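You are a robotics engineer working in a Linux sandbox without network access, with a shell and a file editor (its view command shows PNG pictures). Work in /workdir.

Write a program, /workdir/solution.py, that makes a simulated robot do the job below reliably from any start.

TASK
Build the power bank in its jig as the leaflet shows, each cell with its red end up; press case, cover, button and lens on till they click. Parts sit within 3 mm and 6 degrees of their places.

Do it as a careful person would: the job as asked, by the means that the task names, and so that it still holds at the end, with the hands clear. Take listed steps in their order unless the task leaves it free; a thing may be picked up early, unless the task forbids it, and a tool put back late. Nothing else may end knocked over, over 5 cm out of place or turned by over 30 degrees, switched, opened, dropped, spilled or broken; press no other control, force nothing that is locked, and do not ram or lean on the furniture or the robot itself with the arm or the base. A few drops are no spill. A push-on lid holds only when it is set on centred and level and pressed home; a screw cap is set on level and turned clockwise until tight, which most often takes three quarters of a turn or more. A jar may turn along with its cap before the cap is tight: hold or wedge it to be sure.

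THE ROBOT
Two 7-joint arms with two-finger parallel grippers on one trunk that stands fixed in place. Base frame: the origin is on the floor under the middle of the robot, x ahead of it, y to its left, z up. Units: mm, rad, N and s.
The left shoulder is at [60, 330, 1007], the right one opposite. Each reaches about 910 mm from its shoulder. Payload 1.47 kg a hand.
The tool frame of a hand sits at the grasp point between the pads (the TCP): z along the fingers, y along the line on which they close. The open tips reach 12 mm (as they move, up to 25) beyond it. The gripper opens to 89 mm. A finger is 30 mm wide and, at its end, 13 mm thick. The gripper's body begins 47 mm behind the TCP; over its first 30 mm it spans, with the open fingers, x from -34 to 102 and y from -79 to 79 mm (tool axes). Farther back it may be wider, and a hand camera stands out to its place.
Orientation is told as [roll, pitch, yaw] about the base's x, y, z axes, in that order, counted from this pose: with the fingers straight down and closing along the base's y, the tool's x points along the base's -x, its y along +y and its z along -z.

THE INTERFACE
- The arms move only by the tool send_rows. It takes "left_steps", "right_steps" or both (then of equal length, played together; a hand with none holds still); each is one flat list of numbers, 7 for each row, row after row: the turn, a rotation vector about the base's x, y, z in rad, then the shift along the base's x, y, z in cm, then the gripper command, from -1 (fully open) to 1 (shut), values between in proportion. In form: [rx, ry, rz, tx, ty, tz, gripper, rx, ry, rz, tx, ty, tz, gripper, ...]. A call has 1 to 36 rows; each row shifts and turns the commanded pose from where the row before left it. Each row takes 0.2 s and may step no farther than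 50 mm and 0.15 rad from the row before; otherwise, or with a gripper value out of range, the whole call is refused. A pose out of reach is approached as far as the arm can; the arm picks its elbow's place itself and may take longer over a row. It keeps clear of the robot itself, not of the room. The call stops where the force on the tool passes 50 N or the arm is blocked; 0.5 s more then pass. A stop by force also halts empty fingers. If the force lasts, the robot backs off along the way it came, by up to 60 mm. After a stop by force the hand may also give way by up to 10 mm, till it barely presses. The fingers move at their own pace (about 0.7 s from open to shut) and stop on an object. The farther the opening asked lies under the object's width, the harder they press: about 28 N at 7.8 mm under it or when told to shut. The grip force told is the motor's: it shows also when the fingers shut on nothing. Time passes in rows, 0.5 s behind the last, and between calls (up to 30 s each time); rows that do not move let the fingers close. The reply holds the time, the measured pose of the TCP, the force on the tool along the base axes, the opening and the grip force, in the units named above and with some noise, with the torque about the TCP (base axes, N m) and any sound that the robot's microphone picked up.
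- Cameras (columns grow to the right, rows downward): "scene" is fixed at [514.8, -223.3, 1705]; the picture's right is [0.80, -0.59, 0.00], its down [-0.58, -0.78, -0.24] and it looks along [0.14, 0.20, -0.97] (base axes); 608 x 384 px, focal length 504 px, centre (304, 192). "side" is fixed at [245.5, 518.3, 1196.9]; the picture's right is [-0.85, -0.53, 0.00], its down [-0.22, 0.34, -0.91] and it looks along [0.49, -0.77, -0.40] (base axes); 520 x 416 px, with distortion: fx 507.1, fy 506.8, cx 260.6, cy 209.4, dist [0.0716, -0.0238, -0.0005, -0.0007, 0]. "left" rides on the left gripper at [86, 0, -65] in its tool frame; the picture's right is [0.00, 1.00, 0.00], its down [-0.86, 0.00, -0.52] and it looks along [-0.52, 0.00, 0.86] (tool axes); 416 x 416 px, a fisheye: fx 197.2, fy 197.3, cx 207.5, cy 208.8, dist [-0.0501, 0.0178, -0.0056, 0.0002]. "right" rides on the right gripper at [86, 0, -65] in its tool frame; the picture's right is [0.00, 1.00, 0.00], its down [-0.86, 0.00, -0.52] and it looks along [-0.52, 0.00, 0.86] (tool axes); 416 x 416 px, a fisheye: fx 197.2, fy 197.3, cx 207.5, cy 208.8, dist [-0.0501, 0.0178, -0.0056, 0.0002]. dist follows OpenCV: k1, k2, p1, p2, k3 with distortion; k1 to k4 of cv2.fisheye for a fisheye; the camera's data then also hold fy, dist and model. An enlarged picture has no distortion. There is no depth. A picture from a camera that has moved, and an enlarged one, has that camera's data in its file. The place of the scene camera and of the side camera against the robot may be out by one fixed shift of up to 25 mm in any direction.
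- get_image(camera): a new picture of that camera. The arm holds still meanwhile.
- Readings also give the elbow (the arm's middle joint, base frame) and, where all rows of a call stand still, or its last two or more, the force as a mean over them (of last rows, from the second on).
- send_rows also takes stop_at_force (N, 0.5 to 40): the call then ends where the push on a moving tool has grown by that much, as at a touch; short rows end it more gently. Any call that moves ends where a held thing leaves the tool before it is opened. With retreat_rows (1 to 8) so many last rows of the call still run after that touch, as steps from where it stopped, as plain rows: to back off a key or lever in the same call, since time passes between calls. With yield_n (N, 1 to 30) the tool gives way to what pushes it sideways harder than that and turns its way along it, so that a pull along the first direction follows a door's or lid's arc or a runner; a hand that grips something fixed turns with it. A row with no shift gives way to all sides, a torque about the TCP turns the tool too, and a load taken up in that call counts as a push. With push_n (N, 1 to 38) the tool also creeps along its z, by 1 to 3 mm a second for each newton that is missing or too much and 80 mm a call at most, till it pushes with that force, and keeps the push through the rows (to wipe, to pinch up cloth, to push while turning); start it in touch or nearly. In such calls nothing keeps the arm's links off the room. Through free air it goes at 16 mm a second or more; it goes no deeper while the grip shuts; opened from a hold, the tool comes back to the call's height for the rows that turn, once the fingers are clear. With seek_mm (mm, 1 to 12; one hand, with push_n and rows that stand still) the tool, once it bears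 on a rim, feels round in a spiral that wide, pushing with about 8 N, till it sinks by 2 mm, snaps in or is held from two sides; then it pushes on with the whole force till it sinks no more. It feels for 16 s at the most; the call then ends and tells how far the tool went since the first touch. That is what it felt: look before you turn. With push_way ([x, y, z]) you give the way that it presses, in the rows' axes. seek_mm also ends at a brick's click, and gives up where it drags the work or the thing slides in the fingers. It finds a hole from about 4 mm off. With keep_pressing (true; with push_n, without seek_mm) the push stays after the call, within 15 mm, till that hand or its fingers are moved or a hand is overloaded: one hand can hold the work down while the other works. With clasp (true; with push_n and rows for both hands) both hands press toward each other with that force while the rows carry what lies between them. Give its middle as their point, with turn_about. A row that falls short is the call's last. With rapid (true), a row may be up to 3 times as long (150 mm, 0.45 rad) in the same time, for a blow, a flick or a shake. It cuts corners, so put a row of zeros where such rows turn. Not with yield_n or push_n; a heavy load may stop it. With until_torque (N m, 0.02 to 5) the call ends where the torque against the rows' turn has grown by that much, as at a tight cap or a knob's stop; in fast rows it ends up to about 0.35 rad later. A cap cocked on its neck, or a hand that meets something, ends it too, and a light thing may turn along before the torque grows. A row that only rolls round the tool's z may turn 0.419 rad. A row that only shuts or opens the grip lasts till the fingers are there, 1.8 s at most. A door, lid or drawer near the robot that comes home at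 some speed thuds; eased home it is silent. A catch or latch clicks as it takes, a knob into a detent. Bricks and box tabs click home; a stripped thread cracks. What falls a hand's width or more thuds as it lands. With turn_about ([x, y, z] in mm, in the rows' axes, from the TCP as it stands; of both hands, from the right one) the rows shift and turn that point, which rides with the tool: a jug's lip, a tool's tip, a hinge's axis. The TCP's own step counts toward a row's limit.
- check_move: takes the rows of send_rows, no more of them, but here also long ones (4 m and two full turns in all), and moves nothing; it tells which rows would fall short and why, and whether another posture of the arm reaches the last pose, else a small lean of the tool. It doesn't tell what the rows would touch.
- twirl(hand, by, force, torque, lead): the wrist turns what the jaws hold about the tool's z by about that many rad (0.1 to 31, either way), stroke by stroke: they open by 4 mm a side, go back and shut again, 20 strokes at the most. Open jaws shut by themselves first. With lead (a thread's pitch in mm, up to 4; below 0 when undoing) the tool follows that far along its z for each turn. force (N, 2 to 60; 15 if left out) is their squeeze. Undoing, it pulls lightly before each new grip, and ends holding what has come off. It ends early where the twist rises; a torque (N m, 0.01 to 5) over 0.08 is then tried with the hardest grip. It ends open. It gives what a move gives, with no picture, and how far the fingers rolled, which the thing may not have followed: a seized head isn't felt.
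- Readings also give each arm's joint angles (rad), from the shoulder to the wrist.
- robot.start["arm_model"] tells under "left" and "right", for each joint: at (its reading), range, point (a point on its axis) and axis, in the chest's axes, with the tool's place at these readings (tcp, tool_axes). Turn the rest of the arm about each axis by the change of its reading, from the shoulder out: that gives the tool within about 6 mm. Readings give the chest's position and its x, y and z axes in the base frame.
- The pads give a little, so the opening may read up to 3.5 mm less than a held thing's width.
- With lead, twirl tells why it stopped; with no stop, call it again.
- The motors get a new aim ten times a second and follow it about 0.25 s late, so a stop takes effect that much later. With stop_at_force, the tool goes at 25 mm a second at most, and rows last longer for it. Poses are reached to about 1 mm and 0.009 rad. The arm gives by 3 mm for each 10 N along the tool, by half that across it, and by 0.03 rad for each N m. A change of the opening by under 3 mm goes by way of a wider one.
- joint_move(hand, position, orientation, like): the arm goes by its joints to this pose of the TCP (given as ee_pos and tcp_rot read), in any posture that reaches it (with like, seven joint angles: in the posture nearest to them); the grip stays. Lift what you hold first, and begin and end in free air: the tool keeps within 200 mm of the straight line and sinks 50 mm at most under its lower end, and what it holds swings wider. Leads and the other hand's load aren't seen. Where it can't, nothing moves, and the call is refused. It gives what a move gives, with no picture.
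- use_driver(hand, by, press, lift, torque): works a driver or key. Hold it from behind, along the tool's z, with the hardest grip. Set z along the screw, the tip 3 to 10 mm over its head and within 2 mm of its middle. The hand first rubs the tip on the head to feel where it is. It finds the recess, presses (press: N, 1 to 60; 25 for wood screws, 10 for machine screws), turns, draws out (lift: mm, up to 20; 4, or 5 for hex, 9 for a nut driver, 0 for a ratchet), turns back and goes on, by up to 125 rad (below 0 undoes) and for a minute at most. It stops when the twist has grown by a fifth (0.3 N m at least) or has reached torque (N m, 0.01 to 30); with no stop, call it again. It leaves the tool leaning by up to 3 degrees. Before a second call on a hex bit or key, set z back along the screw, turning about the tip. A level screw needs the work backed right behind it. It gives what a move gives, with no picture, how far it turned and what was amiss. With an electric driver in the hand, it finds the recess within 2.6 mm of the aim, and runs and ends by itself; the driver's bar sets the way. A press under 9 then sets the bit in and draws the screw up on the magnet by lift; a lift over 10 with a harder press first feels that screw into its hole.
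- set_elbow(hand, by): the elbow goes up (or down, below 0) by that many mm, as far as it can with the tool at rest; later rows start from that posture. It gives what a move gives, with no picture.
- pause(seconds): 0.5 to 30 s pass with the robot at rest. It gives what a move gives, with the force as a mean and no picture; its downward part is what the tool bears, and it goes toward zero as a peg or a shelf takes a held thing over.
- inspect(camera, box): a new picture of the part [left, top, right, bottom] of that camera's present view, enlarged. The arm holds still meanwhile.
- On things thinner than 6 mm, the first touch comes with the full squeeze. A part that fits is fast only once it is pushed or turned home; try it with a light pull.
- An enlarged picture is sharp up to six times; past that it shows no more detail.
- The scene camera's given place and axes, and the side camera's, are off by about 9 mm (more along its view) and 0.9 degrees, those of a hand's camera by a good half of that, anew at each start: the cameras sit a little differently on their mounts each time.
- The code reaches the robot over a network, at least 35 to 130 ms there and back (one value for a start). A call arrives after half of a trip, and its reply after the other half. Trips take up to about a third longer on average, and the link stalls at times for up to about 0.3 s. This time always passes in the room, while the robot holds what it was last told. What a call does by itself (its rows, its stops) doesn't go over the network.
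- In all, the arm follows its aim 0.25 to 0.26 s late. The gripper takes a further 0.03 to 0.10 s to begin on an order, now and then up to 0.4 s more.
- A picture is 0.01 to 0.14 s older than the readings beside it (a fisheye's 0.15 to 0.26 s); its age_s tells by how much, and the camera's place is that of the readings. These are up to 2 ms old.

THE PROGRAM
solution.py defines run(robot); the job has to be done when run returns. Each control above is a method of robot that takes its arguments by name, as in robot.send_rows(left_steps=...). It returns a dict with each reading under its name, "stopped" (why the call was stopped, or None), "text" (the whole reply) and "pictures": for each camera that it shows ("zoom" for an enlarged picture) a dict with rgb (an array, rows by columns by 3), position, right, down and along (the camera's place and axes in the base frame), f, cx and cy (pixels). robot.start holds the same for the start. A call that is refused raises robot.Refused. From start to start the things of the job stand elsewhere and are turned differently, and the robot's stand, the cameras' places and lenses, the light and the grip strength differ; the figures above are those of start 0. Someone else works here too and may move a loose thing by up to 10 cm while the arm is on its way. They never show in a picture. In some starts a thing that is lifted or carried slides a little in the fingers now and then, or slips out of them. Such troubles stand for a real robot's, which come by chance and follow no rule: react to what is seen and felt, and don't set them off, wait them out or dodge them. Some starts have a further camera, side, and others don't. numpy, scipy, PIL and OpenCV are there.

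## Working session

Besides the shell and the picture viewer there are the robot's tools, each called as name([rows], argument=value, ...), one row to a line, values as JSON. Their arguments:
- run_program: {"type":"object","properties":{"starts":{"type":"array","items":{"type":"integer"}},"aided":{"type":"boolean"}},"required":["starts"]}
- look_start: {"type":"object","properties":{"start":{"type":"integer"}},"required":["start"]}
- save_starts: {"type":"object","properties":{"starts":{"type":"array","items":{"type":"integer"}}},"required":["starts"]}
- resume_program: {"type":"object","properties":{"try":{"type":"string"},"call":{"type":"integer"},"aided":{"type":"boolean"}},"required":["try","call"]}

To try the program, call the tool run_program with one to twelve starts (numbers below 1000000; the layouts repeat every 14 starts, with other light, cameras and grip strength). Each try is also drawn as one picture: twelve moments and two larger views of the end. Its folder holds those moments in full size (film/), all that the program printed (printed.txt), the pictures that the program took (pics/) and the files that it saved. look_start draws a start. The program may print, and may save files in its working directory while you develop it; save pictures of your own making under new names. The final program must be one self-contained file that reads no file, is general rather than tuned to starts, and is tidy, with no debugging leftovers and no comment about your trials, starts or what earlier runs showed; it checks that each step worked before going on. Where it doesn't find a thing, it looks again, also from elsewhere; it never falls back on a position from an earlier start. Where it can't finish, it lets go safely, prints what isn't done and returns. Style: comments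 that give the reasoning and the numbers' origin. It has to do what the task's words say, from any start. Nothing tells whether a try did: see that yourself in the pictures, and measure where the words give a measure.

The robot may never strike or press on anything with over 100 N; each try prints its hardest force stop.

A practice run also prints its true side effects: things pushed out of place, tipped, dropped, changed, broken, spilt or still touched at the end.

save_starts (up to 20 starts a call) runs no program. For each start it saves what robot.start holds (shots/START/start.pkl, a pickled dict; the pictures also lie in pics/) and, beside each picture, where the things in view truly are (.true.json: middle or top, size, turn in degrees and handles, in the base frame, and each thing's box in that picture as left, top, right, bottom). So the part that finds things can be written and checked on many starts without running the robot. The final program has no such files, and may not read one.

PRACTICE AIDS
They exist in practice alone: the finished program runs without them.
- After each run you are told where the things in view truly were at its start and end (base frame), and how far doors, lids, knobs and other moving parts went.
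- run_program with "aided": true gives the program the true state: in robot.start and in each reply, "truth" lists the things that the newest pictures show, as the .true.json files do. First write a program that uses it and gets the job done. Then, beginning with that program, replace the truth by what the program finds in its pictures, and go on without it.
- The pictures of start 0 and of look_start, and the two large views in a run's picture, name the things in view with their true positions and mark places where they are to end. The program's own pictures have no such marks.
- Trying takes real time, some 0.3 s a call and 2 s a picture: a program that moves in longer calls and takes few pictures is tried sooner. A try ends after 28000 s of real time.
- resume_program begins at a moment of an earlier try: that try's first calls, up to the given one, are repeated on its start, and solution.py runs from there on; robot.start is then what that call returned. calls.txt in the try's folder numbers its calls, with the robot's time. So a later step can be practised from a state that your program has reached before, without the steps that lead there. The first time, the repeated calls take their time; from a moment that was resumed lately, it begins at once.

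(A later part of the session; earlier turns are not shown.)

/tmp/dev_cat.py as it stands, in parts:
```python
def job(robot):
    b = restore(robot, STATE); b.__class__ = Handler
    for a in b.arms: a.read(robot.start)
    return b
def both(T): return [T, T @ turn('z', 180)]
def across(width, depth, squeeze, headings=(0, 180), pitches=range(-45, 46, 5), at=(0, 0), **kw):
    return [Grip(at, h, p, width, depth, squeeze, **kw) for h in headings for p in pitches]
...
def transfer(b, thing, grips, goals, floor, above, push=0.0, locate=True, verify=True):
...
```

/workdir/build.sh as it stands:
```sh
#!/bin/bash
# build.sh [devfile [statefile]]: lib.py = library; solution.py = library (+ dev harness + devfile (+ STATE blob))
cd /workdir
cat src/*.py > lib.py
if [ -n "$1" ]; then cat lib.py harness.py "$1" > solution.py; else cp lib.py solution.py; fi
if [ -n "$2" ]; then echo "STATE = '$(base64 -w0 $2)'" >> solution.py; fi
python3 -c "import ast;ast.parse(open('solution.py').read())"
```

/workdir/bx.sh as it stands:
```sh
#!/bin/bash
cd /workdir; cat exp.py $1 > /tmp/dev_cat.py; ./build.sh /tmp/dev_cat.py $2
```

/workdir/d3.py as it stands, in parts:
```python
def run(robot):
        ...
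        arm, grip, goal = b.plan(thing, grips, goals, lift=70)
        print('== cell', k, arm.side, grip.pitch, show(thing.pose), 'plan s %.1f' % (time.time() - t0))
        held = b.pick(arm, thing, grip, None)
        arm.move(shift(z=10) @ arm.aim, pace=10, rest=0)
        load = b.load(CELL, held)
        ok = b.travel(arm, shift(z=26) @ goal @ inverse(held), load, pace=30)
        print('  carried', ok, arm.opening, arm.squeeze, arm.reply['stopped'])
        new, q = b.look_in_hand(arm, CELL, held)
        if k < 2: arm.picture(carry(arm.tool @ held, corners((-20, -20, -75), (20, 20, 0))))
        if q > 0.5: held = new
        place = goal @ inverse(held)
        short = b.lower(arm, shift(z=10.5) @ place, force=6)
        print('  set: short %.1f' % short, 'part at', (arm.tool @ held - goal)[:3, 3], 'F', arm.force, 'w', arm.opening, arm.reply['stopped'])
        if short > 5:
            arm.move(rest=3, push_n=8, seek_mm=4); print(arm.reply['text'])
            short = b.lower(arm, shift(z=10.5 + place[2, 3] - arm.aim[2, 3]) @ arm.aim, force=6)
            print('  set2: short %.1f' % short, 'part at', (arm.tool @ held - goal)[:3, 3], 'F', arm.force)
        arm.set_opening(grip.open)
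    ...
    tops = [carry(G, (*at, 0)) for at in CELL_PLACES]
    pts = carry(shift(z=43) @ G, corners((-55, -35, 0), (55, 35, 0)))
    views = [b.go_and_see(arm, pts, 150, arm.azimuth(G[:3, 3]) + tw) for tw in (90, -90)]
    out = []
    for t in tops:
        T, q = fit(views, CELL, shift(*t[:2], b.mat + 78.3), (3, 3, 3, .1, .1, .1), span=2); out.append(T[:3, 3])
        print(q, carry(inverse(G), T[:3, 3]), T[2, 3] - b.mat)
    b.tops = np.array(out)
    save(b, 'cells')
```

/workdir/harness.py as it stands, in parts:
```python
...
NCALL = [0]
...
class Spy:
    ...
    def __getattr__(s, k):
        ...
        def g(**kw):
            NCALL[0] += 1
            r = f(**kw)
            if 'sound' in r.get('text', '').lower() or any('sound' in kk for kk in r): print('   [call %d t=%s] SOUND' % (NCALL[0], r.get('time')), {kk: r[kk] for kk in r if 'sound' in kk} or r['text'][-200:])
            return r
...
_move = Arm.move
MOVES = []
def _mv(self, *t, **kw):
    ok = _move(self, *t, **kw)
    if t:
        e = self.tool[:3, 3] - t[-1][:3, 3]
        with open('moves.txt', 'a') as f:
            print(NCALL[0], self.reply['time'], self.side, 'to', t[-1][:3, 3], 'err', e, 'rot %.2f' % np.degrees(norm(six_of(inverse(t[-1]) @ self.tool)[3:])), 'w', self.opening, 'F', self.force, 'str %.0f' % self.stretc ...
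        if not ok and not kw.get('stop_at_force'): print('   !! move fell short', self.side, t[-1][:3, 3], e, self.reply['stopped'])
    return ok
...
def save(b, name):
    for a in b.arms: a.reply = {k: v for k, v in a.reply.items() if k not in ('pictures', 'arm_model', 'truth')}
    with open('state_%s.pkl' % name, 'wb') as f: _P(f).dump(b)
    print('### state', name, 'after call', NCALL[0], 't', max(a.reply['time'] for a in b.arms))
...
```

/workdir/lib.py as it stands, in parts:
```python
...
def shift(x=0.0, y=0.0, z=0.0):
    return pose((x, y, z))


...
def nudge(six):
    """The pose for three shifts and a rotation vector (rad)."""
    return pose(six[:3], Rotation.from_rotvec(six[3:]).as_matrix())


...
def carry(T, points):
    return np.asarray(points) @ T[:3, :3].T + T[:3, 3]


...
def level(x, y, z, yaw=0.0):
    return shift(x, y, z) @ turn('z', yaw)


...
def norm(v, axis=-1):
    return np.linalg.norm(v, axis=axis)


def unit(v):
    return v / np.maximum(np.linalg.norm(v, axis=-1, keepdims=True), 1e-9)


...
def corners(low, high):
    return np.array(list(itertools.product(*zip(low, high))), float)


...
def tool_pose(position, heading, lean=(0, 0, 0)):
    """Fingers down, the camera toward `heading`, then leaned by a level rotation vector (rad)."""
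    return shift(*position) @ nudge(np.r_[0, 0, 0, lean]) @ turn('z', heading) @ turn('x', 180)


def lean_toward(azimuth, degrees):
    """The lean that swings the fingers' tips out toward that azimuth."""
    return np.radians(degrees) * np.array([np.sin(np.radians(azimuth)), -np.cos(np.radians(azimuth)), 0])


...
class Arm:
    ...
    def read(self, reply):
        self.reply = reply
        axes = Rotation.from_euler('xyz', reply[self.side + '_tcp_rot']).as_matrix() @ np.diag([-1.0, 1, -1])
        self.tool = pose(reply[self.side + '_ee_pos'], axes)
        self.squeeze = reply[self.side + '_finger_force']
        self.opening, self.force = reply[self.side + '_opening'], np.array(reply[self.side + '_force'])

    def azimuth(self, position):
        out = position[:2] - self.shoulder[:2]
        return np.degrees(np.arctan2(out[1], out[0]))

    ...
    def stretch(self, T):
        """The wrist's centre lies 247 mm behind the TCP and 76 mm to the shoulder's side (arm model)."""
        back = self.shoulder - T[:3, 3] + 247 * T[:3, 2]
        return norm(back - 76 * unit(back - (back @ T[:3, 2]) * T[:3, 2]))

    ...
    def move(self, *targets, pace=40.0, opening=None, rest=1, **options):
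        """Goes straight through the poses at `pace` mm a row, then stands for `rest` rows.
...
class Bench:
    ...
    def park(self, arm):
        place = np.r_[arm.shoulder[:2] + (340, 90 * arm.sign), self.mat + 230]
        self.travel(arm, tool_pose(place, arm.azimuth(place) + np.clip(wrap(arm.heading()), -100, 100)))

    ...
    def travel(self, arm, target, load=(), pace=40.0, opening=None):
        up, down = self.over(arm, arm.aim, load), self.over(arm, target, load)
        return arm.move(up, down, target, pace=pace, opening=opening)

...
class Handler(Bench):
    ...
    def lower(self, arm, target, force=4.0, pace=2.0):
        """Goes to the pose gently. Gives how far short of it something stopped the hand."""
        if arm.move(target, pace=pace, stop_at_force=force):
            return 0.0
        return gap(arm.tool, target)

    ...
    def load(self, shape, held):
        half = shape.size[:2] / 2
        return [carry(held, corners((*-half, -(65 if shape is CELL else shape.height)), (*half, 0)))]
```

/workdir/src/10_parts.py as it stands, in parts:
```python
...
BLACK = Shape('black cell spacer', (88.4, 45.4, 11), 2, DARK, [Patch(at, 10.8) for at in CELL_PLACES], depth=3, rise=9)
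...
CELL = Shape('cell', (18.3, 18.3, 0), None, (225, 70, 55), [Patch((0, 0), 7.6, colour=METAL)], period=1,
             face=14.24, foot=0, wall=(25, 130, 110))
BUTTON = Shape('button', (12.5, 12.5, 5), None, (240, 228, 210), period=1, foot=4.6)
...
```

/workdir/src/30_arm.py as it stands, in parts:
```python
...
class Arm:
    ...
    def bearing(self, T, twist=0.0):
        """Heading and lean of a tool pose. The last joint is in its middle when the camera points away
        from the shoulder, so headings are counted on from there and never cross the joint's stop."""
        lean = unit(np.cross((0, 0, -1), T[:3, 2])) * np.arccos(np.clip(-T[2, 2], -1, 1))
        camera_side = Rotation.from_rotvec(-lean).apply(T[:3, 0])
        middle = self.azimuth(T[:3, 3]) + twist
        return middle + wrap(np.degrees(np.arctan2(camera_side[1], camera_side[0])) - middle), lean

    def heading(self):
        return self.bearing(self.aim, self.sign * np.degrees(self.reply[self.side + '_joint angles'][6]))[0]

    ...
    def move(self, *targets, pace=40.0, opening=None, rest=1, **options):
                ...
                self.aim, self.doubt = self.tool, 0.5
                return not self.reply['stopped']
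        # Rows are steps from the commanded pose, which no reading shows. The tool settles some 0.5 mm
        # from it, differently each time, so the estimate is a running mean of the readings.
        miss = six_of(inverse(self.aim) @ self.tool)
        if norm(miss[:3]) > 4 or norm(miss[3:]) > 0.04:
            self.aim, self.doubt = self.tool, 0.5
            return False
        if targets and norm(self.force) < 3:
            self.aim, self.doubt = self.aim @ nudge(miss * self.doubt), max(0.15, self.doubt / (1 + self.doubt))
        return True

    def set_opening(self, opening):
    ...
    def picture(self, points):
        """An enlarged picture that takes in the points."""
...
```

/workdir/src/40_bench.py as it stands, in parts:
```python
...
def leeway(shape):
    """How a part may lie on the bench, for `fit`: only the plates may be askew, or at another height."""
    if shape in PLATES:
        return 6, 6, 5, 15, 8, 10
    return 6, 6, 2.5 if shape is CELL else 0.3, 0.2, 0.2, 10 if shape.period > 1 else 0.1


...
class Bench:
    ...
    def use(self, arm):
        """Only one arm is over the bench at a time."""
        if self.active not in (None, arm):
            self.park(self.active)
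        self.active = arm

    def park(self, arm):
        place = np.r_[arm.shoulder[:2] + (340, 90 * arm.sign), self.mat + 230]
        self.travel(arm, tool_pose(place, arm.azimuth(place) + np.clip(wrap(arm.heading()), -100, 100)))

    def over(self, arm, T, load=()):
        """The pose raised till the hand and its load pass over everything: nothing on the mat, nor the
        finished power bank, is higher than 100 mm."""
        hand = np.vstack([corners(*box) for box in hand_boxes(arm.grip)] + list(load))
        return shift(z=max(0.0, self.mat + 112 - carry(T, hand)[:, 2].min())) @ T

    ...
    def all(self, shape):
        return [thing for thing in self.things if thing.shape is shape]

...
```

View /tmp/a.png

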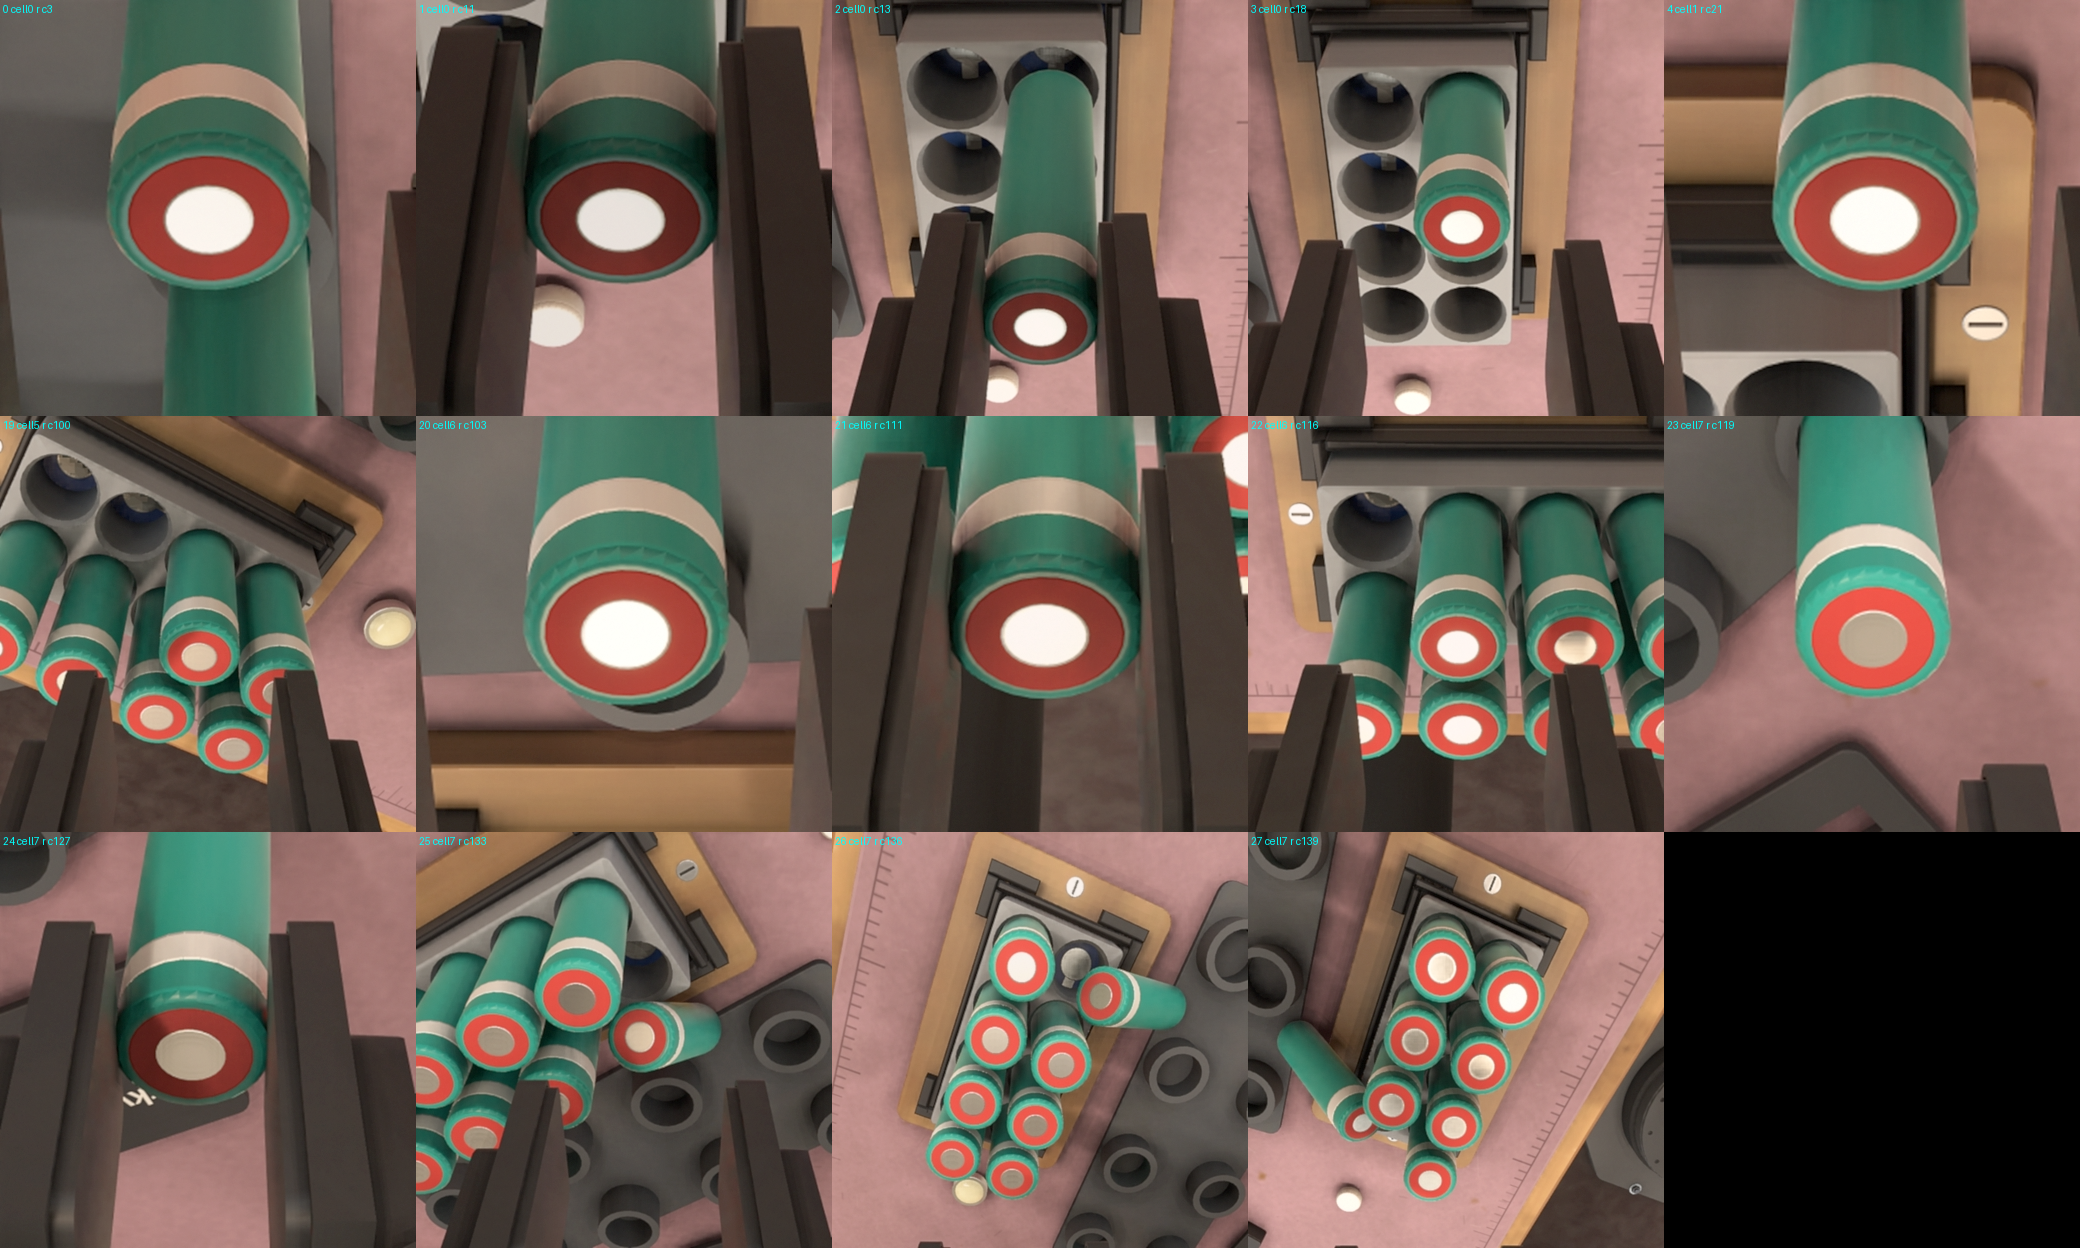

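```bash
cd /workdir && python3 - <<'EOF'
import pickle,numpy as np,re
np.set_printoptions(precision=3,suppress=True,linewidth=170)
s=pickle.load(open('shots/0/start.pkl','rb'))
for side in ('right','left'):
    m=s['arm_model'][side]
    print(side, type(m), m.keys() if isinstance(m,dict) else '')
    print(m)
print(s.keys())
EOF
for r in 011_start0 012_start0 013_start0; do echo $r; grep right runs/$r/moves.txt | sed -E 's/err.*str/str/; s/\{.*//' | awk 'NR%3==1' | head -24; done
```

```text
right <class 'dict'> dict_keys(['at', 'range', 'point', 'axis', 'slides', 'tcp', 'tool_axes'])
{'at': [1.33675, -0.68766, -0.73566, 2.0916, -0.44192, 1.59244, -2.42479], 'range': [[-3.05433, 3.05433], [-2.02458, 2.05949], [-3.05433, 3.05433], [-0.05236, 3.15905], [-3.05433, 3.05433], [-1.65806, 3.10669], [-3.05433, 3.05433]], 'point': [[60.0, -330.0, 0.0], [60.0, -330.0, 0.0], [16.9, -510.9, 226.4], [58.1, -489.8, 251.1], [337.0, -291.3, 329.3], [337.0, -291.3, 329.3], [394.7, -241.5, 232.4]], 'axis': [[0.0, 0.0, 1.0], [-0.9727, 0.2319, 0.0], [-0.1472, -0.6174, 0.7728], [-0.6008, 0.6764, 0.4259], [0.7548, 0.6556, 0.0236], [-0.6557, 0.755, -0.0018], [0.0026, -0.0001, -1.0]], 'slides': [False, False, False, False, False, False, False], 'tcp': [395.1, -241.5, 82.6], 'tool_axes': [[-1.0, 0.0016, -0.0026], [0.0016, 1.0, -0.0001], [0.0026, -0.0001, -1.0]]}
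left <class 'dict'> dict_keys(['at', 'range', 'point', 'axis', 'slides', 'tcp', 'tool_axes'])
{'at': [0.75817, -0.28815, -0.11065, 2.04518, -0.03194, 1.38282, -2.48395], 'range': [[-3.05433, 3.05433], [-2.02458, 2.05949], [-3.05433, 3.05433], [-0.05236, 3.15905], [-3.05433, 3.05433], [-1.65806, 3.10669], [-3.05433, 3.05433]], 'point': [[60.0, 330.0, 0.0], [60.0, 330.0, 0.0], [-0.5, 387.3, 280.9], [39.9, 357.1, 295.7], [319.0, 144.4, 307.9], [319.0, 144.4, 307.9], [379.2, 97.9, 210.9]], 'axis': [[0.0, 0.0, -1.0], [0.6876, 0.7261, 0.0], [0.2063, -0.1954, -0.9588], [0.6065, 0.7945, -0.0314], [-0.7773, 0.6008, 0.1868], [0.6115, 0.7912, 0.0], [0.0, 0.0, 1.0]], 'slides': [False, False, False, False, False, False, False], 'tcp': [379.2, 97.9, 61.1], 'tool_axes': [[-1.0, 0.0004, 0.0], [0.0004, 1.0, 0.0], [0.0, 0.0, -1.0]]}
dict_keys(['stopped', 'text', 'time', 'left_ee_pos', 'left_tcp_rot', 'left_force', 'left_ft_torque', 'left_opening', 'left_finger_force', 'left_joint angles', 'left_elbow', 'right_ee_pos', 'right_tcp_rot', 'right_force', 'right_ft_torque', 'right_opening', 'right_finger_force', 'right_joint angles', 'right_elbow', 'chest position', 'chest axes', 'pictures', 'arm_model'])
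011_start0
2 7.4 right to [ 657.6   -88.37 1015.72] str 601 q [0.935, 0.726, -0.949, 1.147, 0.595, 1.447, -1.838] 
11 19.8 right to [ 677.53 -195.69  908.43] str 433 q [1.129, 0.541, -0.965, 1.983, 1.192, 0.415, -1.991] 
20 30.2 right to [ 648.4  -221.31  878.51] str 450 q [1.215, 0.735, -1.204, 1.932, 1.091, 0.798, -0.822] 
29 43.3 right to [631.36 -96.66 903.75] str 560 q [1.185, 1.04, -1.346, 1.398, 1.009, 1.464, 1.674] 
61 133.9 right to [554.75 -38.   866.77] str 444 q [1.515, 0.602, -1.082, 1.986, 0.819, 0.728, -0.372] 
72 155.0 right to [ 546.51 -214.46  866.28] str 371 q [1.382, 0.244, -1.143, 2.316, 0.45, 0.494, -0.197] 
83 175.1 right to [ 548.68 -119.85  867.68] str 424 q [2.545, -0.438, -2.082, 2.096, -0.592, 0.724, 0.972] 
94 195.5 right to [ 550.65 -277.36  867.42] str 387 q [2.002, -0.372, -1.861, 2.25, -0.585, 0.681, 0.946] 
012_start0
24 238.1 right to [ 563.31 -272.06  865.37] str 421 q [2.225, -0.415, -2.046, 2.108, -0.524, 0.812, 1.159] 
31 249.3 right to [ 592.96 -289.03  773.01] str 459 q [2.243, -0.958, -1.991, 1.899, -1.045, 1.044, -0.819] 
37 257.8 right to [ 591.89 -118.    797.7 ] str 498 q [2.634, -0.986, -1.988, 1.73, -1.005, 1.134, -0.599] 
43 265.8 right to [ 591.79 -152.74  871.07] str 497 q [2.487, -0.885, -1.845, 1.749, -0.906, 1.246, -0.693] 
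013_start0
1 273.4 right to [ 667.01 -209.77  841.23] str 549 q [2.78, -0.785, -2.379, 1.494, -0.581, 1.101, 2.1] 
7 280.4 right to [ 667.25 -210.61  838.26] str 549 q [2.777, -0.794, -2.374, 1.497, -0.592, 1.093, 2.105] 
14 288.8 right to [ 581.5  -149.8   841.23] str 483 q [2.731, -0.595, -2.281, 1.843, -0.545, 0.96, 2.267] 
22 298.7 right to [ 665.25 -159.93  834.45] str 558 q [2.751, -0.958, -2.136, 1.424, -0.827, 1.215, 0.71] 
26 303.7 right to [ 665.17 -159.62  848.64] str 560 q [2.745, -0.946, -2.119, 1.41, -0.819, 1.243, 0.705] 
34 313.0 right to [ 581.41 -127.94  862.93] str 494 q [2.595, -0.764, -1.991, 1.768, -0.768, 1.136, 0.855] 
41 323.3 right to [ 661.48 -109.09  823.72] str 568 q [2.78, -1.178, -1.894, 1.332, -1.101, 1.375, -1.236] 
45 328.9 right to [ 581.78 -106.33  858.41] str 502 q [2.569, -1.018, -1.778, 1.71, -1.031, 1.321, -1.086] 
53 338.5 right to [659.35 -60.12 841.34] str 587 q [2.927, -1.171, -1.918, 1.204, -1.066, 1.417, -1.216] 
59 345.7 right to [659.02 -59.01 839.1 ] str 587 q [2.925, -1.175, -1.918, 1.213, -1.07, 1.412, -1.211] 
64 352.5 right to [580.88 -85.03 843.15] str 507 q [2.639, -1.052, -1.81, 1.676, -1.058, 1.312, -1.056] 
72 361.3 right to [ 715.58 -206.57  834.62] str 596 q [2.747, -1.138, -2.03, 1.164, -0.984, 1.365, -0.44] 
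76 366.8 right to [ 715.72 -206.69  848.77] str 598 q [2.751, -1.124, -2.018, 1.145, -0.976, 1.393, -0.449] 
82 375.4 right to [ 602.93 -148.89  863.1 ] str 507 q [2.543, -0.904, -1.892, 1.691, -0.915, 1.248, -0.175] 
89 383.3 right to [ 713.49 -157.15  823.69] str 603 q [2.883, -1.14, -2.117, 1.101, -0.925, 1.337, 0.119] 
93 389.6 right to [ 602.76 -127.38  857.84] str 513 q [2.634, -0.855, -1.99, 1.674, -0.838, 1.189, 0.339] 
101 398.7 right to [ 709.76 -107.47  841.45] str 616 q [3.032, -1.117, -2.199, 0.997, -0.841, 1.363, 0.656] 
107 405.7 right to [ 710.26 -107.5   838.19] str 616 q [3.03, -1.129, -2.192, 0.988, -0.843, 1.367, 0.649] 
112 412.8 right to [ 602.43 -106.36  841.82] str 518 q [2.592, -1.326, -1.583, 1.602, -1.319, 1.552, 1.047] 
120 423.3 right to [706.32 -56.95 835.21] str 630 q [3.063, -1.393, -1.592, 0.857, -1.424, 1.67, -1.71] 
124 430.6 right to [704.4 -59.8 842.7] str 627 q [3.068, -1.429, -1.58, 0.85, -1.457, 1.651, -1.831] 
131 446.6 right to [602.73 -83.63 863.65] str 530 q [2.669, -1.335, -1.536, 1.536, -1.333, 1.611, -1.539] 
```

```bash
cd /workdir
cat > d4.py <<'EOF'

def rot_of(T):
    return [float(v) for v in Rotation.from_matrix(T[:3, :3] @ np.diag([-1.0, 1, -1])).as_euler('xyz')]
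def q(arm, label=''):
    print(label, arm.reply['time'], np.array(arm.reply[arm.side + '_joint angles']), arm.reply[arm.side + '_elbow'], 'str %.0f' % arm.stretch(arm.tool))
def run(robot):
    b = job(robot)
    arm = b.right
    T = tool_pose((600, -150, b.mat + 200), 90)
    b.travel(arm, T); q(arm, 'before')
    az = np.radians(arm.azimuth(T[:3, 3]))
    r = b.robot.joint_move(hand='right', position=[float(v) for v in T[:3, 3]], orientation=rot_of(T), like=[-arm.sign * az, 0.4, 0, 1.6, 0, 1.2, arm.sign * (np.radians(90) - az)])
    print(r['text'][:300]); arm.read(r); q(arm, 'joint_move'); print((arm.tool - T)[:3, 3]); arm.aim = T
    arm.move(); print((arm.tool - T)[:3, 3])
    rng = np.random.default_rng(0)
    for k in range(14):
        p = (rng.uniform(540, 720), rng.uniform(-300, -50), b.mat + rng.uniform(120, 200))
        T = tool_pose(p, arm.azimuth(np.array(p)) + rng.uniform(-120, 120), lean_toward(20, rng.choice([0, 0, 20, 35])))
        b.travel(arm, T); q(arm, 'rand')
    r = b.robot.set_elbow(hand='right', by=200); print(r['text'][:300]); arm.read(r); q(arm, 'set_elbow'); print((arm.tool - T)[:3, 3])
    b.park(arm); q(arm, 'park')
    b.travel(arm, tool_pose((600, -150, b.mat + 150), 90)); q(arm, 'back')
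    b.park(arm); q(arm, 'park')
    arm = b.left; q(arm, 'left')
    T = tool_pose((560, 150, b.mat + 230), 0)
    az = np.radians(arm.azimuth(T[:3, 3]))
    r = b.robot.joint_move(hand='left', position=[float(v) for v in T[:3, 3]], orientation=rot_of(T), like=[-arm.sign * az, 0.4, 0, 1.6, 0, 1.2, arm.sign * (np.radians(0) - az)])
    print(r['text'][:300]); arm.read(r); q(arm, 'joint_move'); print((arm.tool - T)[:3, 3]); arm.aim = T
    for k in range(10):
        p = (rng.uniform(540, 720), rng.uniform(-120, 80), b.mat + rng.uniform(120, 200))
        T = tool_pose(p, arm.azimuth(np.array(p)) + rng.uniform(-120, 120), lean_toward(-30, rng.choice([0, 20, 35])))
        b.travel(arm, T); q(arm, 'rand')
EOF
./bx.sh d4.py runs/012_start0/state_grey.pkl
```

```text
(no output)
```

resume_program(try="012_start0", call=145)

```text
start 0: the program ran to its end; ended at 383 s after 32 calls; force stops 0; side effects: none; picture: runs/014_start0/film.png
truly, at the start (base frame, mm): blue contact plate middle [573.0, 61.0, 745.0], turned -84.0 degrees; grey cell spacer middle [593.0, -289.0, 748.0], turned -92.0 degrees; round cell middle [707.0, -58.0, 773.0], turned -87.0 degrees; round cell middle [710.0, -108.0, 773.0], turned -87.0 degrees; round cell middle [712.0, -157.0, 773.0], turned -87.0 degrees; round cell middle [715.0, -207.0, 773.0], turned -87.0 degrees; round cell middle [659.0, -60.0, 773.0], turned -87.0 degrees; round cell middle [662.0, -110.0, 773.0], turned -87.0 degrees; round cell middle [665.0, -160.0, 773.0], turned -87.0 degrees; round cell middle [667.0, -210.0, 773.0], turned -87.0 degrees; black cell spacer middle [672.0, 61.0, 747.0], turned -107.0 degrees; red contact plate middle [663.0, -306.0, 745.0], turned -85.0 degrees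; insulating plate middle [743.0, 60.0, 745.0], turned -90.0 degrees; power board middle [825.0, 23.0, 742.0], turned -112.0 degrees; orange case middle [738.0, -300.0, 774.0], turned -94.0 degrees; top cover middle [777.0, -152.0, 740.0], turned -95.0 degrees
truly, at the end (base frame, mm): blue contact plate middle [592.0, -118.0, 750.0], turned -91.0 degrees; grey cell spacer middle [592.0, -118.0, 762.0], turned -90.0 degrees; round cell middle [707.0, -58.0, 773.0], turned -87.0 degrees; round cell middle [710.0, -108.0, 773.0], turned -87.0 degrees; round cell middle [712.0, -157.0, 773.0], turned -87.0 degrees; round cell middle [715.0, -207.0, 773.0], turned -87.0 degrees; round cell middle [659.0, -60.0, 773.0], turned -87.0 degrees; round cell middle [662.0, -110.0, 773.0], turned -87.0 degrees; round cell middle [665.0, -160.0, 773.0], turned -87.0 degrees; round cell middle [667.0, -210.0, 773.0], turned -87.0 degrees; black cell spacer middle [672.0, 61.0, 747.0], turned -107.0 degrees; red contact plate middle [663.0, -306.0, 745.0], turned -85.0 degrees; insulating plate middle [743.0, 60.0, 745.0], turned -90.0 degrees; power board middle [825.0, 23.0, 742.0], turned -112.0 degrees; orange case middle [738.0, -300.0, 774.0], turned -94.0 degrees; top cover middle [777.0, -152.0, 740.0], turned -95.0 degrees
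[185.1, -265.8, 1268.6] str 484
rand 312.7 [ 0.42  0.23 -0.1   2.14  0.08  0.43  0.39] [168.3, -287.0, 1281.5] str 421
rand 316.6 [ 0.4   0.7  -0.4   1.26  0.27  1.23  1.6 ] [275.6, -260.2, 1200.0] str 589
rand 319.0 [ 0.39  0.29 -0.25  2.04  0.66  0.27  1.29] [185.4, -293.4, 1273.1] str 436
rand 325.0 [ 0.02  0.15  0.09  2.21  0.16  0.45 -1.39] [154.0, -324.3, 1291.3] str 403
rand 330.7 [ 0.41  0.24 -0.16  2.03  0.04  0.88  1.69] [173.8, -288.0, 1278.8] str 446
time: 331.6
left_ee_pos: [399.1, 418.6, 965.4]
left_tcp_rot: [-0.005, 0.004, -1.307]
left_force: [0.0, 0.4, -0.4]
left_ft_torque: [0.0, -0.01, -0.04]
left_opening: 53.8
left_finger_force: 0.1
left_joint angles: [0.881, -0.738, -0.937, 2.396, -0.6, 1.3, 2.112]
left_elbow: [-17.1, 492.4, 1244.7]
right
set_elbow 331.6 [ 0.41  0.24 -0.16  2.03  0.04  0.88  1.69] [173.8, -288.0, 1278.8] str 446
[ 1.04  0.36 -0.01]
park 334.3 [ 0.19 -0.43 -0.4   2.43 -0.18  1.12  1.62] [-10.8, -365.0, 1294.9] str 345
back 340.3 [ 0.52  0.41 -0.24  1.74  0.12  1.   -1.33] [208.1, -257.6, 1256.7] str 509
park 343.3 [ 0.28 -0.46 -0.48  2.43 -0.23  1.13 -1.38] [-18.4, -378.5, 1291.7] str 344
left 266.6 [ 0.89 -0.74 -0.94  2.4  -0.6   1.3   2.12] [-19.0, 494.5, 1243.8] str 344
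time: 346.2
left_ee_pos: [560.0, 149.7, 966.9]
left_tcp_rot: [0.002, -0.005, 3.141]
left_force: [-0.3, 0.0, -0.3]
left_ft_torque: [0.02, -0.02, 0.03]
left_opening: 53.8
left_finger_force: 0.1
left_joint angles: [0.538, 0.213, -0.213, 1.782, 0.052, 1.155, 0.307]
left_elbow: [162.6, 284.3, 1281.7]
rig
joint_move 346.2 [ 0.54  0.21 -0.21  1.78  0.05  1.16  0.31] [162.6, 284.3, 1281.7] str 501
[ 0.   -0.3  -0.13]
rand 351.0 [ 0.54  0.52  0.05  1.76 -0.23  0.26 -1.06] [221.4, 231.8, 1230.9] str 505
rand 356.5 [ 1.23  0.59 -0.59  1.79  0.56  0.29  1.45] [155.9, 155.1, 1227.8] str 494
rand 360.5 [ 0.39  0.3   0.07  2.15  0.26  0.09 -0.55] [185.8, 276.1, 1272.5] str 416
rand 364.3 [ 0.62  0.68 -0.34  1.44  0.39  0.73  0.84] [251.9, 215.1, 1203.6] str 561
rand 368.2 [ 0.59  0.75 -0.08  1.1   0.06  1.29 -0.38] [259.4, 199.7, 1184.1] str 610
rand 372.4 [ 0.56  0.49 -0.11  1.93  0.66  0.14  0.39] [221.0, 238.1, 1239.0] str 460
rand 375.4 [ 0.59  1.   -0.46  0.91  0.39  1.3   1.37] [298.1, 200.1, 1126.7] str 627
rand 377.5 [ 0.87  0.78 -0.42  1.32  0.46  0.51  1.38] [230.3, 160.0, 1178.8] str 579
rand 380.1 [ 0.63  1.08 -0.35  0.67  0.31  1.42  1.17] [296.1, 178.8, 1101.5] str 643
rand 382.8 [ 1.05  0.39 -0.43  2.08  0.56  0.12  1.39] [156.2, 206.6, 1259.8] str 428
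```

```bash
cd /workdir && head -c 3500 runs/014_start0/printed.txt
```

```text
before 268.1 [ 2.52 -0.82 -1.8   1.61 -0.81  1.38 -0.75] [270.9, -422.9, 1199.9] str 525
time: 271.4
left_ee_pos: [399.2, 418.6, 965.5]
left_tcp_rot: [-0.005, 0.004, -1.307]
left_force: [-0.3, 0.2, 0.5]
left_ft_torque: [-0.01, -0.02, 0.0]
left_opening: 53.8
left_finger_force: 0.0
left_joint angles: [0.887, -0.744, -0.941, 2.396, -0.604, 1.304, 2.115]
left_elbow: [-19.0, 494.5, 1243.8]
r
joint_move 271.4 [ 0.34  0.35 -0.02  1.67  0.01  1.11 -1.25] [202.8, -278.6, 1262.6] str 523
[-0.6  -0.2  -0.43]
[-0.6  -0.2   0.17]
rand 278.3 [ 0.58  0.61 -0.52  1.59  0.34  1.03  1.82] [247.0, -240.5, 1218.9] str 535
rand 283.6 [ 0.25  0.41  0.03  1.92  0.15  0.21 -0.32] [221.9, -290.3, 1251.2] str 472
rand 287.2 [ 0.17  0.64  0.22  1.59 -0.22  0.57 -1.36] [273.7, -282.6, 1213.2] str 536
rand 291.1 [ 0.16  0.54 -0.05  1.42  0.03  1.18 -0.19] [256.0, -301.8, 1230.7] str 567
rand 294.7 [ 0.49  0.4  -0.27  1.85  0.13  0.91  1.48] [209.3, -265.6, 1257.7] str 487
rand 301.7 [-0.01  0.41  0.33  1.89 -0.21  0.53 -1.95] [222.4, -313.3, 1255.4] str 479
rand 304.8 [ 0.23  0.56  0.08  1.55 -0.03  0.68 -0.78] [254.4, -279.2, 1227.6] str 545
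rand 308.8 [ 0.53  0.32 -0.15  1.83  0.05  0.99  0.76] [189.0, -264.5, 1270.3] str 491
rand 310.9 [ 0.52  0.31 -0.11  1.86  0.01  0.62  0.59] [185.1, -265.8, 1268.6] str 484
rand 312.7 [ 0.42  0.23 -0.1   2.14  0.08  0.43  0.39] [168.3, -287.0, 1281.5] str 421
rand 316.6 [ 0.4   0.7  -0.4   1.26  0.27  1.23  1.6 ] [275.6, -260.2, 1200.0] str 589
rand 319.0 [ 0.39  0.29 -0.25  2.04  0.66  0.27  1.29] [185.4, -293.4, 1273.1] str 436
rand 325.0 [ 0.02  0.15  0.09  2.21  0.16  0.45 -1.39] [154.0, -324.3, 1291.3] str 403
rand 330.7 [ 0.41  0.24 -0.16  2.03  0.04  0.88  1.69] [173.8, -288.0, 1278.8] str 446
time: 331.6
left_ee_pos: [399.1, 418.6, 965.4]
left_tcp_rot: [-0.005, 0.004, -1.307]
left_force: [0.0, 0.4, -0.4]
left_ft_torque: [0.0, -0.01, -0.04]
left_opening: 53.8
left_finger_force: 0.1
left_joint angles: [0.881, -0.738, -0.937, 2.396, -0.6, 1.3, 2.112]
left_elbow: [-17.1, 492.4, 1244.7]
right
set_elbow 331.6 [ 0.41  0.24 -0.16  2.03  0.04  0.88  1.69] [173.8, -288.0, 1278.8] str 446
[ 1.04  0.36 -0.01]
park 334.3 [ 0.19 -0.43 -0.4   2.43 -0.18  1.12  1.62] [-10.8, -365.0, 1294.9] str 345
back 340.3 [ 0.52  0.41 -0.24  1.74  0.12  1.   -1.33] [208.1, -257.6, 1256.7] str 509
park 343.3 [ 0.28 -0.46 -0.48  2.43 -0.23  1.13 -1.38] [-18.4, -378.5, 1291.7] str 344
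left 266.6 [ 0.89 -0.74 -0.94  2.4  -0.6   1.3   2.12] [-19.0, 494.5, 1243.8] str 344
time: 346.2
left_ee_pos: [560.0, 149.7, 966.9]
left_tcp_rot: [0.002, -0.005, 3.141]
left_force: [-0.3, 0.0, -0.3]
left_ft_torque: [0.02, -0.02, 0.03]
left_opening: 53.8
left_finger_force: 0.1
left_joint angles: [0.538, 0.213, -0.213, 1.782, 0.052, 1.155, 0.307]
left_elbow: [162.6, 284.3, 1281.7]
rig
joint_move 346.2 [ 0.54  0.21 -0.21  1.78  0.05  1.16  0.31] [162.6, 284.3, 1281.7] str 501
[ 0.   -0.3  -0.13]
rand 351.0 [ 0.54  0.52  0.05  1.76 -0.23  0.26 -1.06] [221.4, 231.8, 1230.9] str 505
rand 356.5 [ 1.23  0.59 -0.59  1.79  0.56  0.29  1.45] [155.9, 155.1, 1227.8] str 494
rand 360.5 [ 0.39  0.3   0.07  2.15  0.26  0.09 -0.55] [185.8, 276.1, 1272.5] str 416
rand 364.3 [ 0.62  0.68 -0.34  1.44  0.39  0.73  0.84] [251.9, 215.1, 1203.6] str 561
rand 368.2 [ 0.59  0.75 -0.08  1.1   0.06  1.29 -0.38] [259.4, 199.7, 1184.1] str 610
rand 372.4 [ 0.56  0.49 -0.11  1.93  0.66  0.14  0.39] [221.0, 238.1, 1239.0] str 460
rand 375.4 [ 0.59  1.   -0.46  0.91  0.39  1.3   1.37] [298.1, 200.1, 
```

```bash
cd /workdir && python3 - <<'EOF'
import json,glob
d=json.load(open('shots/1/pics/000_scene.true.json')) if glob.glob('shots/1/pics/000_scene.true.json') else None
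print(glob.glob('shots/1/pics/*'))
print(json.dumps(d)[:900])
EOF
```

```text
['shots/1/pics/000_scene.png', 'shots/1/pics/000_left.json', 'shots/1/pics/000_left.png', 'shots/1/pics/000_side.true.json', 'shots/1/pics/000_scene.json', 'shots/1/pics/000_scene.true.json', 'shots/1/pics/000_right.true.json', 'shots/1/pics/000_right.png', 'shots/1/pics/000_left.true.json', 'shots/1/pics/000_side.json', 'shots/1/pics/000_right.json', 'shots/1/pics/000_side.png']
{"time_s": 0.0, "things": [{"name": "blue contact plate", "centre": [559.0, 64.0, 744.0], "size": [88.0, 45.0, 2.0], "yaw": -87.0, "tilt": 15, "foot_top_z": [737.0, 751.0], "box": [194, 151, 239, 199]}, {"name": "grey cell spacer", "centre": [583.0, -298.0, 748.0], "size": [88.0, 46.0, 22.0], "yaw": -91.0, "tilt": 0, "foot_top_z": [737.0, 759.0], "box": [323, 293, 375, 350]}, {"name": "round cell", "centre": [700.0, -51.0, 773.0], "size": [18.0, 18.0, 65.0], "yaw": -91.0, "tilt": 0, "foot_top_z": [741.0, 806.0], "box": [308, 162, 318, 180]}, {"name": "round cell", "centre": [699.0, -101.0, 773.0], "size": [18.0, 18.0, 65.0], "yaw": -91.0, "tilt": 0, "foot_top_z": [741.0, 806.0], "box": [324, 184, 336, 201]}, {"name": "round cell", "centre": [698.0, -151.0, 773.0], "size": [18.0, 18.0, 65.0], "yaw": -91.0, "tilt": 0, "foot_top_z": [741.0, 806.0], "box": [340, 206, 353, 222]}, {"name": "ro
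```

```bash
cd /workdir && cat > lay.py <<'EOF'
import json,glob
for n in range(14):
    seen={}
    for f in sorted(glob.glob(f'shots/{n}/pics/*.true.json')):
        for t in json.load(open(f))['things']: seen[(t['name'],tuple(t['centre']))]=t
    s=''
    cells=[t['centre'] for t in seen.values() if 'round' in t['name']]
    for key,ab in (('blue','B'),('grey','G'),('black','K'),('red','R'),('insul','Y'),('power','P'),('orange','O'),('top','C')):
        for t in seen.values():
            if t['name'].startswith(key): s+=' %s(%d,%d %d'%(ab,t['centre'][0],t['centre'][1],t['yaw'])+(' t%d z%d-%d'%(t['tilt'],t['foot_top_z'][0]-737,t['foot_top_z'][1]-737) if ab in 'BRYP' else '')+')'
    print(n,s,'cells x%d-%d y%d..%d'%(min(c[0] for c in cells),max(c[0] for c in cells),min(c[1] for c in cells),max(c[1] for c in cells)))
print({t['name']:(t['size'],t['foot_top_z']) for t in seen.values()})
EOF
python3 lay.py
```

```text
0  B(573,61 -84 t0 z7-9) G(593,-289 -92) K(672,61 -107) R(663,-306 -85 t0 z7-9) Y(743,60 -90 t0 z7-9) P(825,23 -112 t0 z0-9) O(738,-300 -94) C(777,-152 -95) cells x659-715 y-210..-58
1  B(559,64 -87 t15 z0-14) G(583,-298 -91) K(671,62 -80) R(664,-297 -98 t0 z7-9) Y(754,66 -92 t0 z7-9) P(774,-39 -82 t0 z0-9) O(750,-298 -91) C(820,-183 -81) cells x649-700 y-201..-50
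2  B(560,58 -86 t15 z0-15) G(566,-296 -85) K(667,65 -77) R(688,-306 -94 t11 z0-10) Y(745,67 -90 t0 z7-9) P(809,-34 -80 t20 z0-24) O(816,-298 -83) C(782,-159 -81) cells x660-714 y-205..-53
3  B(564,64 -84 t0 z7-9) G(575,-303 -90) K(640,68 -97) R(660,-303 -90 t0 z7-9) Y(756,68 -97 t0 z7-9) P(834,-58 -98 t0 z7-16) O(729,-296 -97) C(825,-224 -109) cells x660-730 y-185..-30
4  B(563,61 -87 t0 z7-9) G(590,-295 -92) K(676,55 -81) R(660,-303 -90 t0 z7-9) Y(754,69 -97 t0 z7-9) P(818,8 -89 t5 z0-17) O(731,-284 -87) C(839,-167 -91) cells x663-743 y-192..-35
5  B(557,57 -85 t14 z0-14) G(566,-299 -94) K(645,56 -99) R(649,-301 -102 t0 z7-9) Y(733,66 -77 t0 z7-9) P(844,-25 -81 t13 z0-19) O(765,-301 -93) C(804,-148 -74) cells x678-735 y-202..-49
6  B(594,61 -86 t14 z0-13) G(569,-294 -69) K(669,50 -95) R(666,-301 -87 t0 z7-9) Y(760,70 -92 t16 z0-15) P(853,1 -90 t6 z0-18) O(776,-300 -89) C(837,-173 -78) cells x661-726 y-209..-55
7  B(559,66 -94 t15 z0-14) G(574,-299 -104) K(660,67 -90) R(657,-276 -80 t0 z7-9) Y(746,71 -87 t0 z7-9) P(817,-54 -103 t0 z7-16) O(762,-296 -83) C(842,-218 -84) cells x666-746 y-183..-26
8  B(565,61 -92 t0 z7-9) G(586,-291 -82) K(650,33 -95) R(675,-301 -90 t18 z0-15) Y(774,57 -101 t12 z0-11) P(786,-59 -90 t0 z0-9) O(755,-303 -90) C(800,-168 -90) cells x652-723 y-215..-59
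9  B(578,59 -108 t0 z7-9) G(592,-304 -88) K(668,54 -88) R(675,-301 -91 t16 z0-14) Y(744,72 -89 t0 z7-9) P(808,-60 -74 t13 z0-23) O(747,-296 -82) C(841,-198 -95) cells x678-737 y-193..-40
10  B(564,64 -104 t0 z7-9) G(579,-292 -81) K(656,61 -81) R(658,-299 -89 t0 z7-9) Y(748,63 -95 t0 z7-9) P(819,40 -80 t0 z0-9) O(761,-293 -90) C(830,-136 -99) cells x666-734 y-205..-49
11  B(564,63 -76 t0 z7-9) G(565,-305 -89) K(679,54 -94) R(681,-280 -85 t14 z0-12) Y(764,68 -85 t13 z0-13) P(798,-53 -88 t12 z0-19) O(755,-303 -90) C(838,-243 -85) cells x654-733 y-189..-32
12  B(573,58 -82 t0 z7-9) G(569,-294 -109) K(653,54 -80) R(649,-296 -100 t0 z7-9) Y(728,69 -83 t13 z0-14) P(775,-59 -75 t0 z0-9) O(764,-295 -87) C(846,-195 -94) cells x657-711 y-191..-39
13  B(582,68 -90 t0 z7-9) G(572,-306 -88) K(680,41 -88) R(653,-300 -94 t0 z7-9) Y(745,67 -90 t0 z7-9) P(817,-29 -87 t10 z0-24) O(747,-298 -87) C(819,-181 -83) cells x677-746 y-208..-52
{'blue contact plate': ([88.0, 45.0, 2.0], [744.0, 746.0]), 'grey cell spacer': ([88.0, 46.0, 22.0], [737.0, 759.0]), 'round cell': ([18.0, 18.0, 65.0], [741.0, 806.0]), 'black cell spacer': ([88.0, 46.0, 20.0], [737.0, 757.0]), 'red contact plate': ([86.0, 43.0, 2.0], [744.0, 746.0]), 'insulating plate': ([86.0, 43.0, 2.0], [744.0, 746.0]), 'power board': ([86.0, 43.0, 9.0], [737.0, 761.0]), 'orange case': ([96.0, 53.0, 74.0], [737.0, 811.0]), 'top cover': ([96.0, 53.0, 6.0], [737.0, 743.0])}
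```

```bash
cd /workdir && python3 - <<'EOF'
import re
p='src/30_arm.py'; s=open(p).read()
s=s.replace('''        if targets and norm(self.force) < 3:
            self.aim, self.doubt = self.aim @ nudge(miss * self.doubt), max(0.15, self.doubt / (1 + self.doubt))
        return True
''','''        if targets and rest and norm(self.force) < 3:
            self.doubt = 0.8 if norm(miss[:3]) > 1.8 else self.doubt
            self.aim, self.doubt = self.aim @ nudge(miss * self.doubt), max(0.15, self.doubt / (1 + self.doubt))
        return True

    def wound_up(self):
        """As the arm works its elbow drifts round, and the first joint with it, toward its stop."""
        return abs(self.reply[self.side + '_joint angles'][2]) > 0.8

    def unwind(self, T):
        """Goes to the pose by the joints, in the posture with the elbow on top."""
        azimuth = self.azimuth(T[:3, 3])
        like = [-self.sign * np.radians(azimuth), 0.4, 0, 1.7, 0, 1.2, self.sign * np.radians(self.bearing(T)[0] - azimuth)]
        angles = Rotation.from_matrix(T[:3, :3] @ np.diag([-1.0, 1, -1])).as_euler('xyz')
        self.read(self.robot.joint_move(hand=self.side, position=T[:3, 3].tolist(), orientation=angles.tolist(),
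                                        like=[float(angle) for angle in like]))
        self.aim, self.doubt = self.tool, 0.5
''')
open(p,'w').write(s)
p='src/40_bench.py'; s=open(p).read()
s=s.replace('''        self.active = arm

''','''        self.active = arm
        if arm.wound_up():
            # Such a move may sink by 50 mm, and is done well above everything.
            arm.move(shift(z=70) @ self.over(arm, arm.aim))
            azimuth = arm.azimuth(self.middle)
            place = np.r_[arm.shoulder[:2] + 520 * unit(self.middle[:2] - arm.shoulder[:2]), self.mat + 210]
            arm.unwind(tool_pose(place, azimuth + np.clip(arm.heading() - azimuth, -100, 100)))

''')
s=s.replace("return 6, 6, 2.5 if shape is CELL else 0.3, 0.2,","return 6, 6, 0.3, 0.2,")
open(p,'w').write(s)
p='src/10_parts.py'; s=open(p).read()
s=s.replace('face=14.24','face=14.36')
open(p,'w').write(s)
p='harness.py'; s=open(p).read()
s=s.replace("print('   !! move fell short', self.side, t[-1][:3, 3], e, self.reply['stopped'])","print('   !! move fell short', self.side, t[-1][:3, 3], e, self.reply['stopped'], note(self.reply))")
s=s.replace("MOVES = []","def note(r): return ' / '.join(l for l in r['text'].split('\\n') if not l.startswith(('left_', 'right_', 'chest', 'time')))")
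s=s.replace("""            if 'sound' in r.get('text', '').lower() or any('sound' in kk for kk in r): print('   [call %d t=%s] SOUND' % (NCALL[0], r.get('time')), {kk: r[kk] for kk in r if 'sound' in kk} or r['text'][-200:])""",
"""            if k != 'inspect' and note(r).strip() and 'stop_at_force' not in kw or 'sound' in r.get('text', '').lower(): print('   [call %d t=%s %s]' % (NCALL[0], r.get('time'), k), note(r)[:400], [kk for kk in r if 'sound' in kk or 'hear' in kk])""")
open(p,'w').write(s)
p='d3.py'; s=open(p).read()
s=s.replace("        if k < 2: arm.picture(carry(arm.tool @ held, corners((-20, -20, -75), (20, 20, 0))))\n","")
s=s.replace("    save(b, 'cells')\n","""    save(b, 'cells')
    c = b.tops.mean(0); d = (b.tops[[3, 7]] - b.tops[[0, 4]]).sum(0)
    b.K = level(*c[:2], c[2] + 2, np.degrees(np.arctan2(d[1], d[0])))
    b.K = transfer(b, b.all(BLACK)[0], across(46, 7, 5.0), both(b.K), 0, 12, push=2)
    save(b, 'black')
""")
open(p,'w').write(s)
EOF
./bx.sh d3.py runs/012_start0/state_grey.pkl
```

```text
(no output)
```

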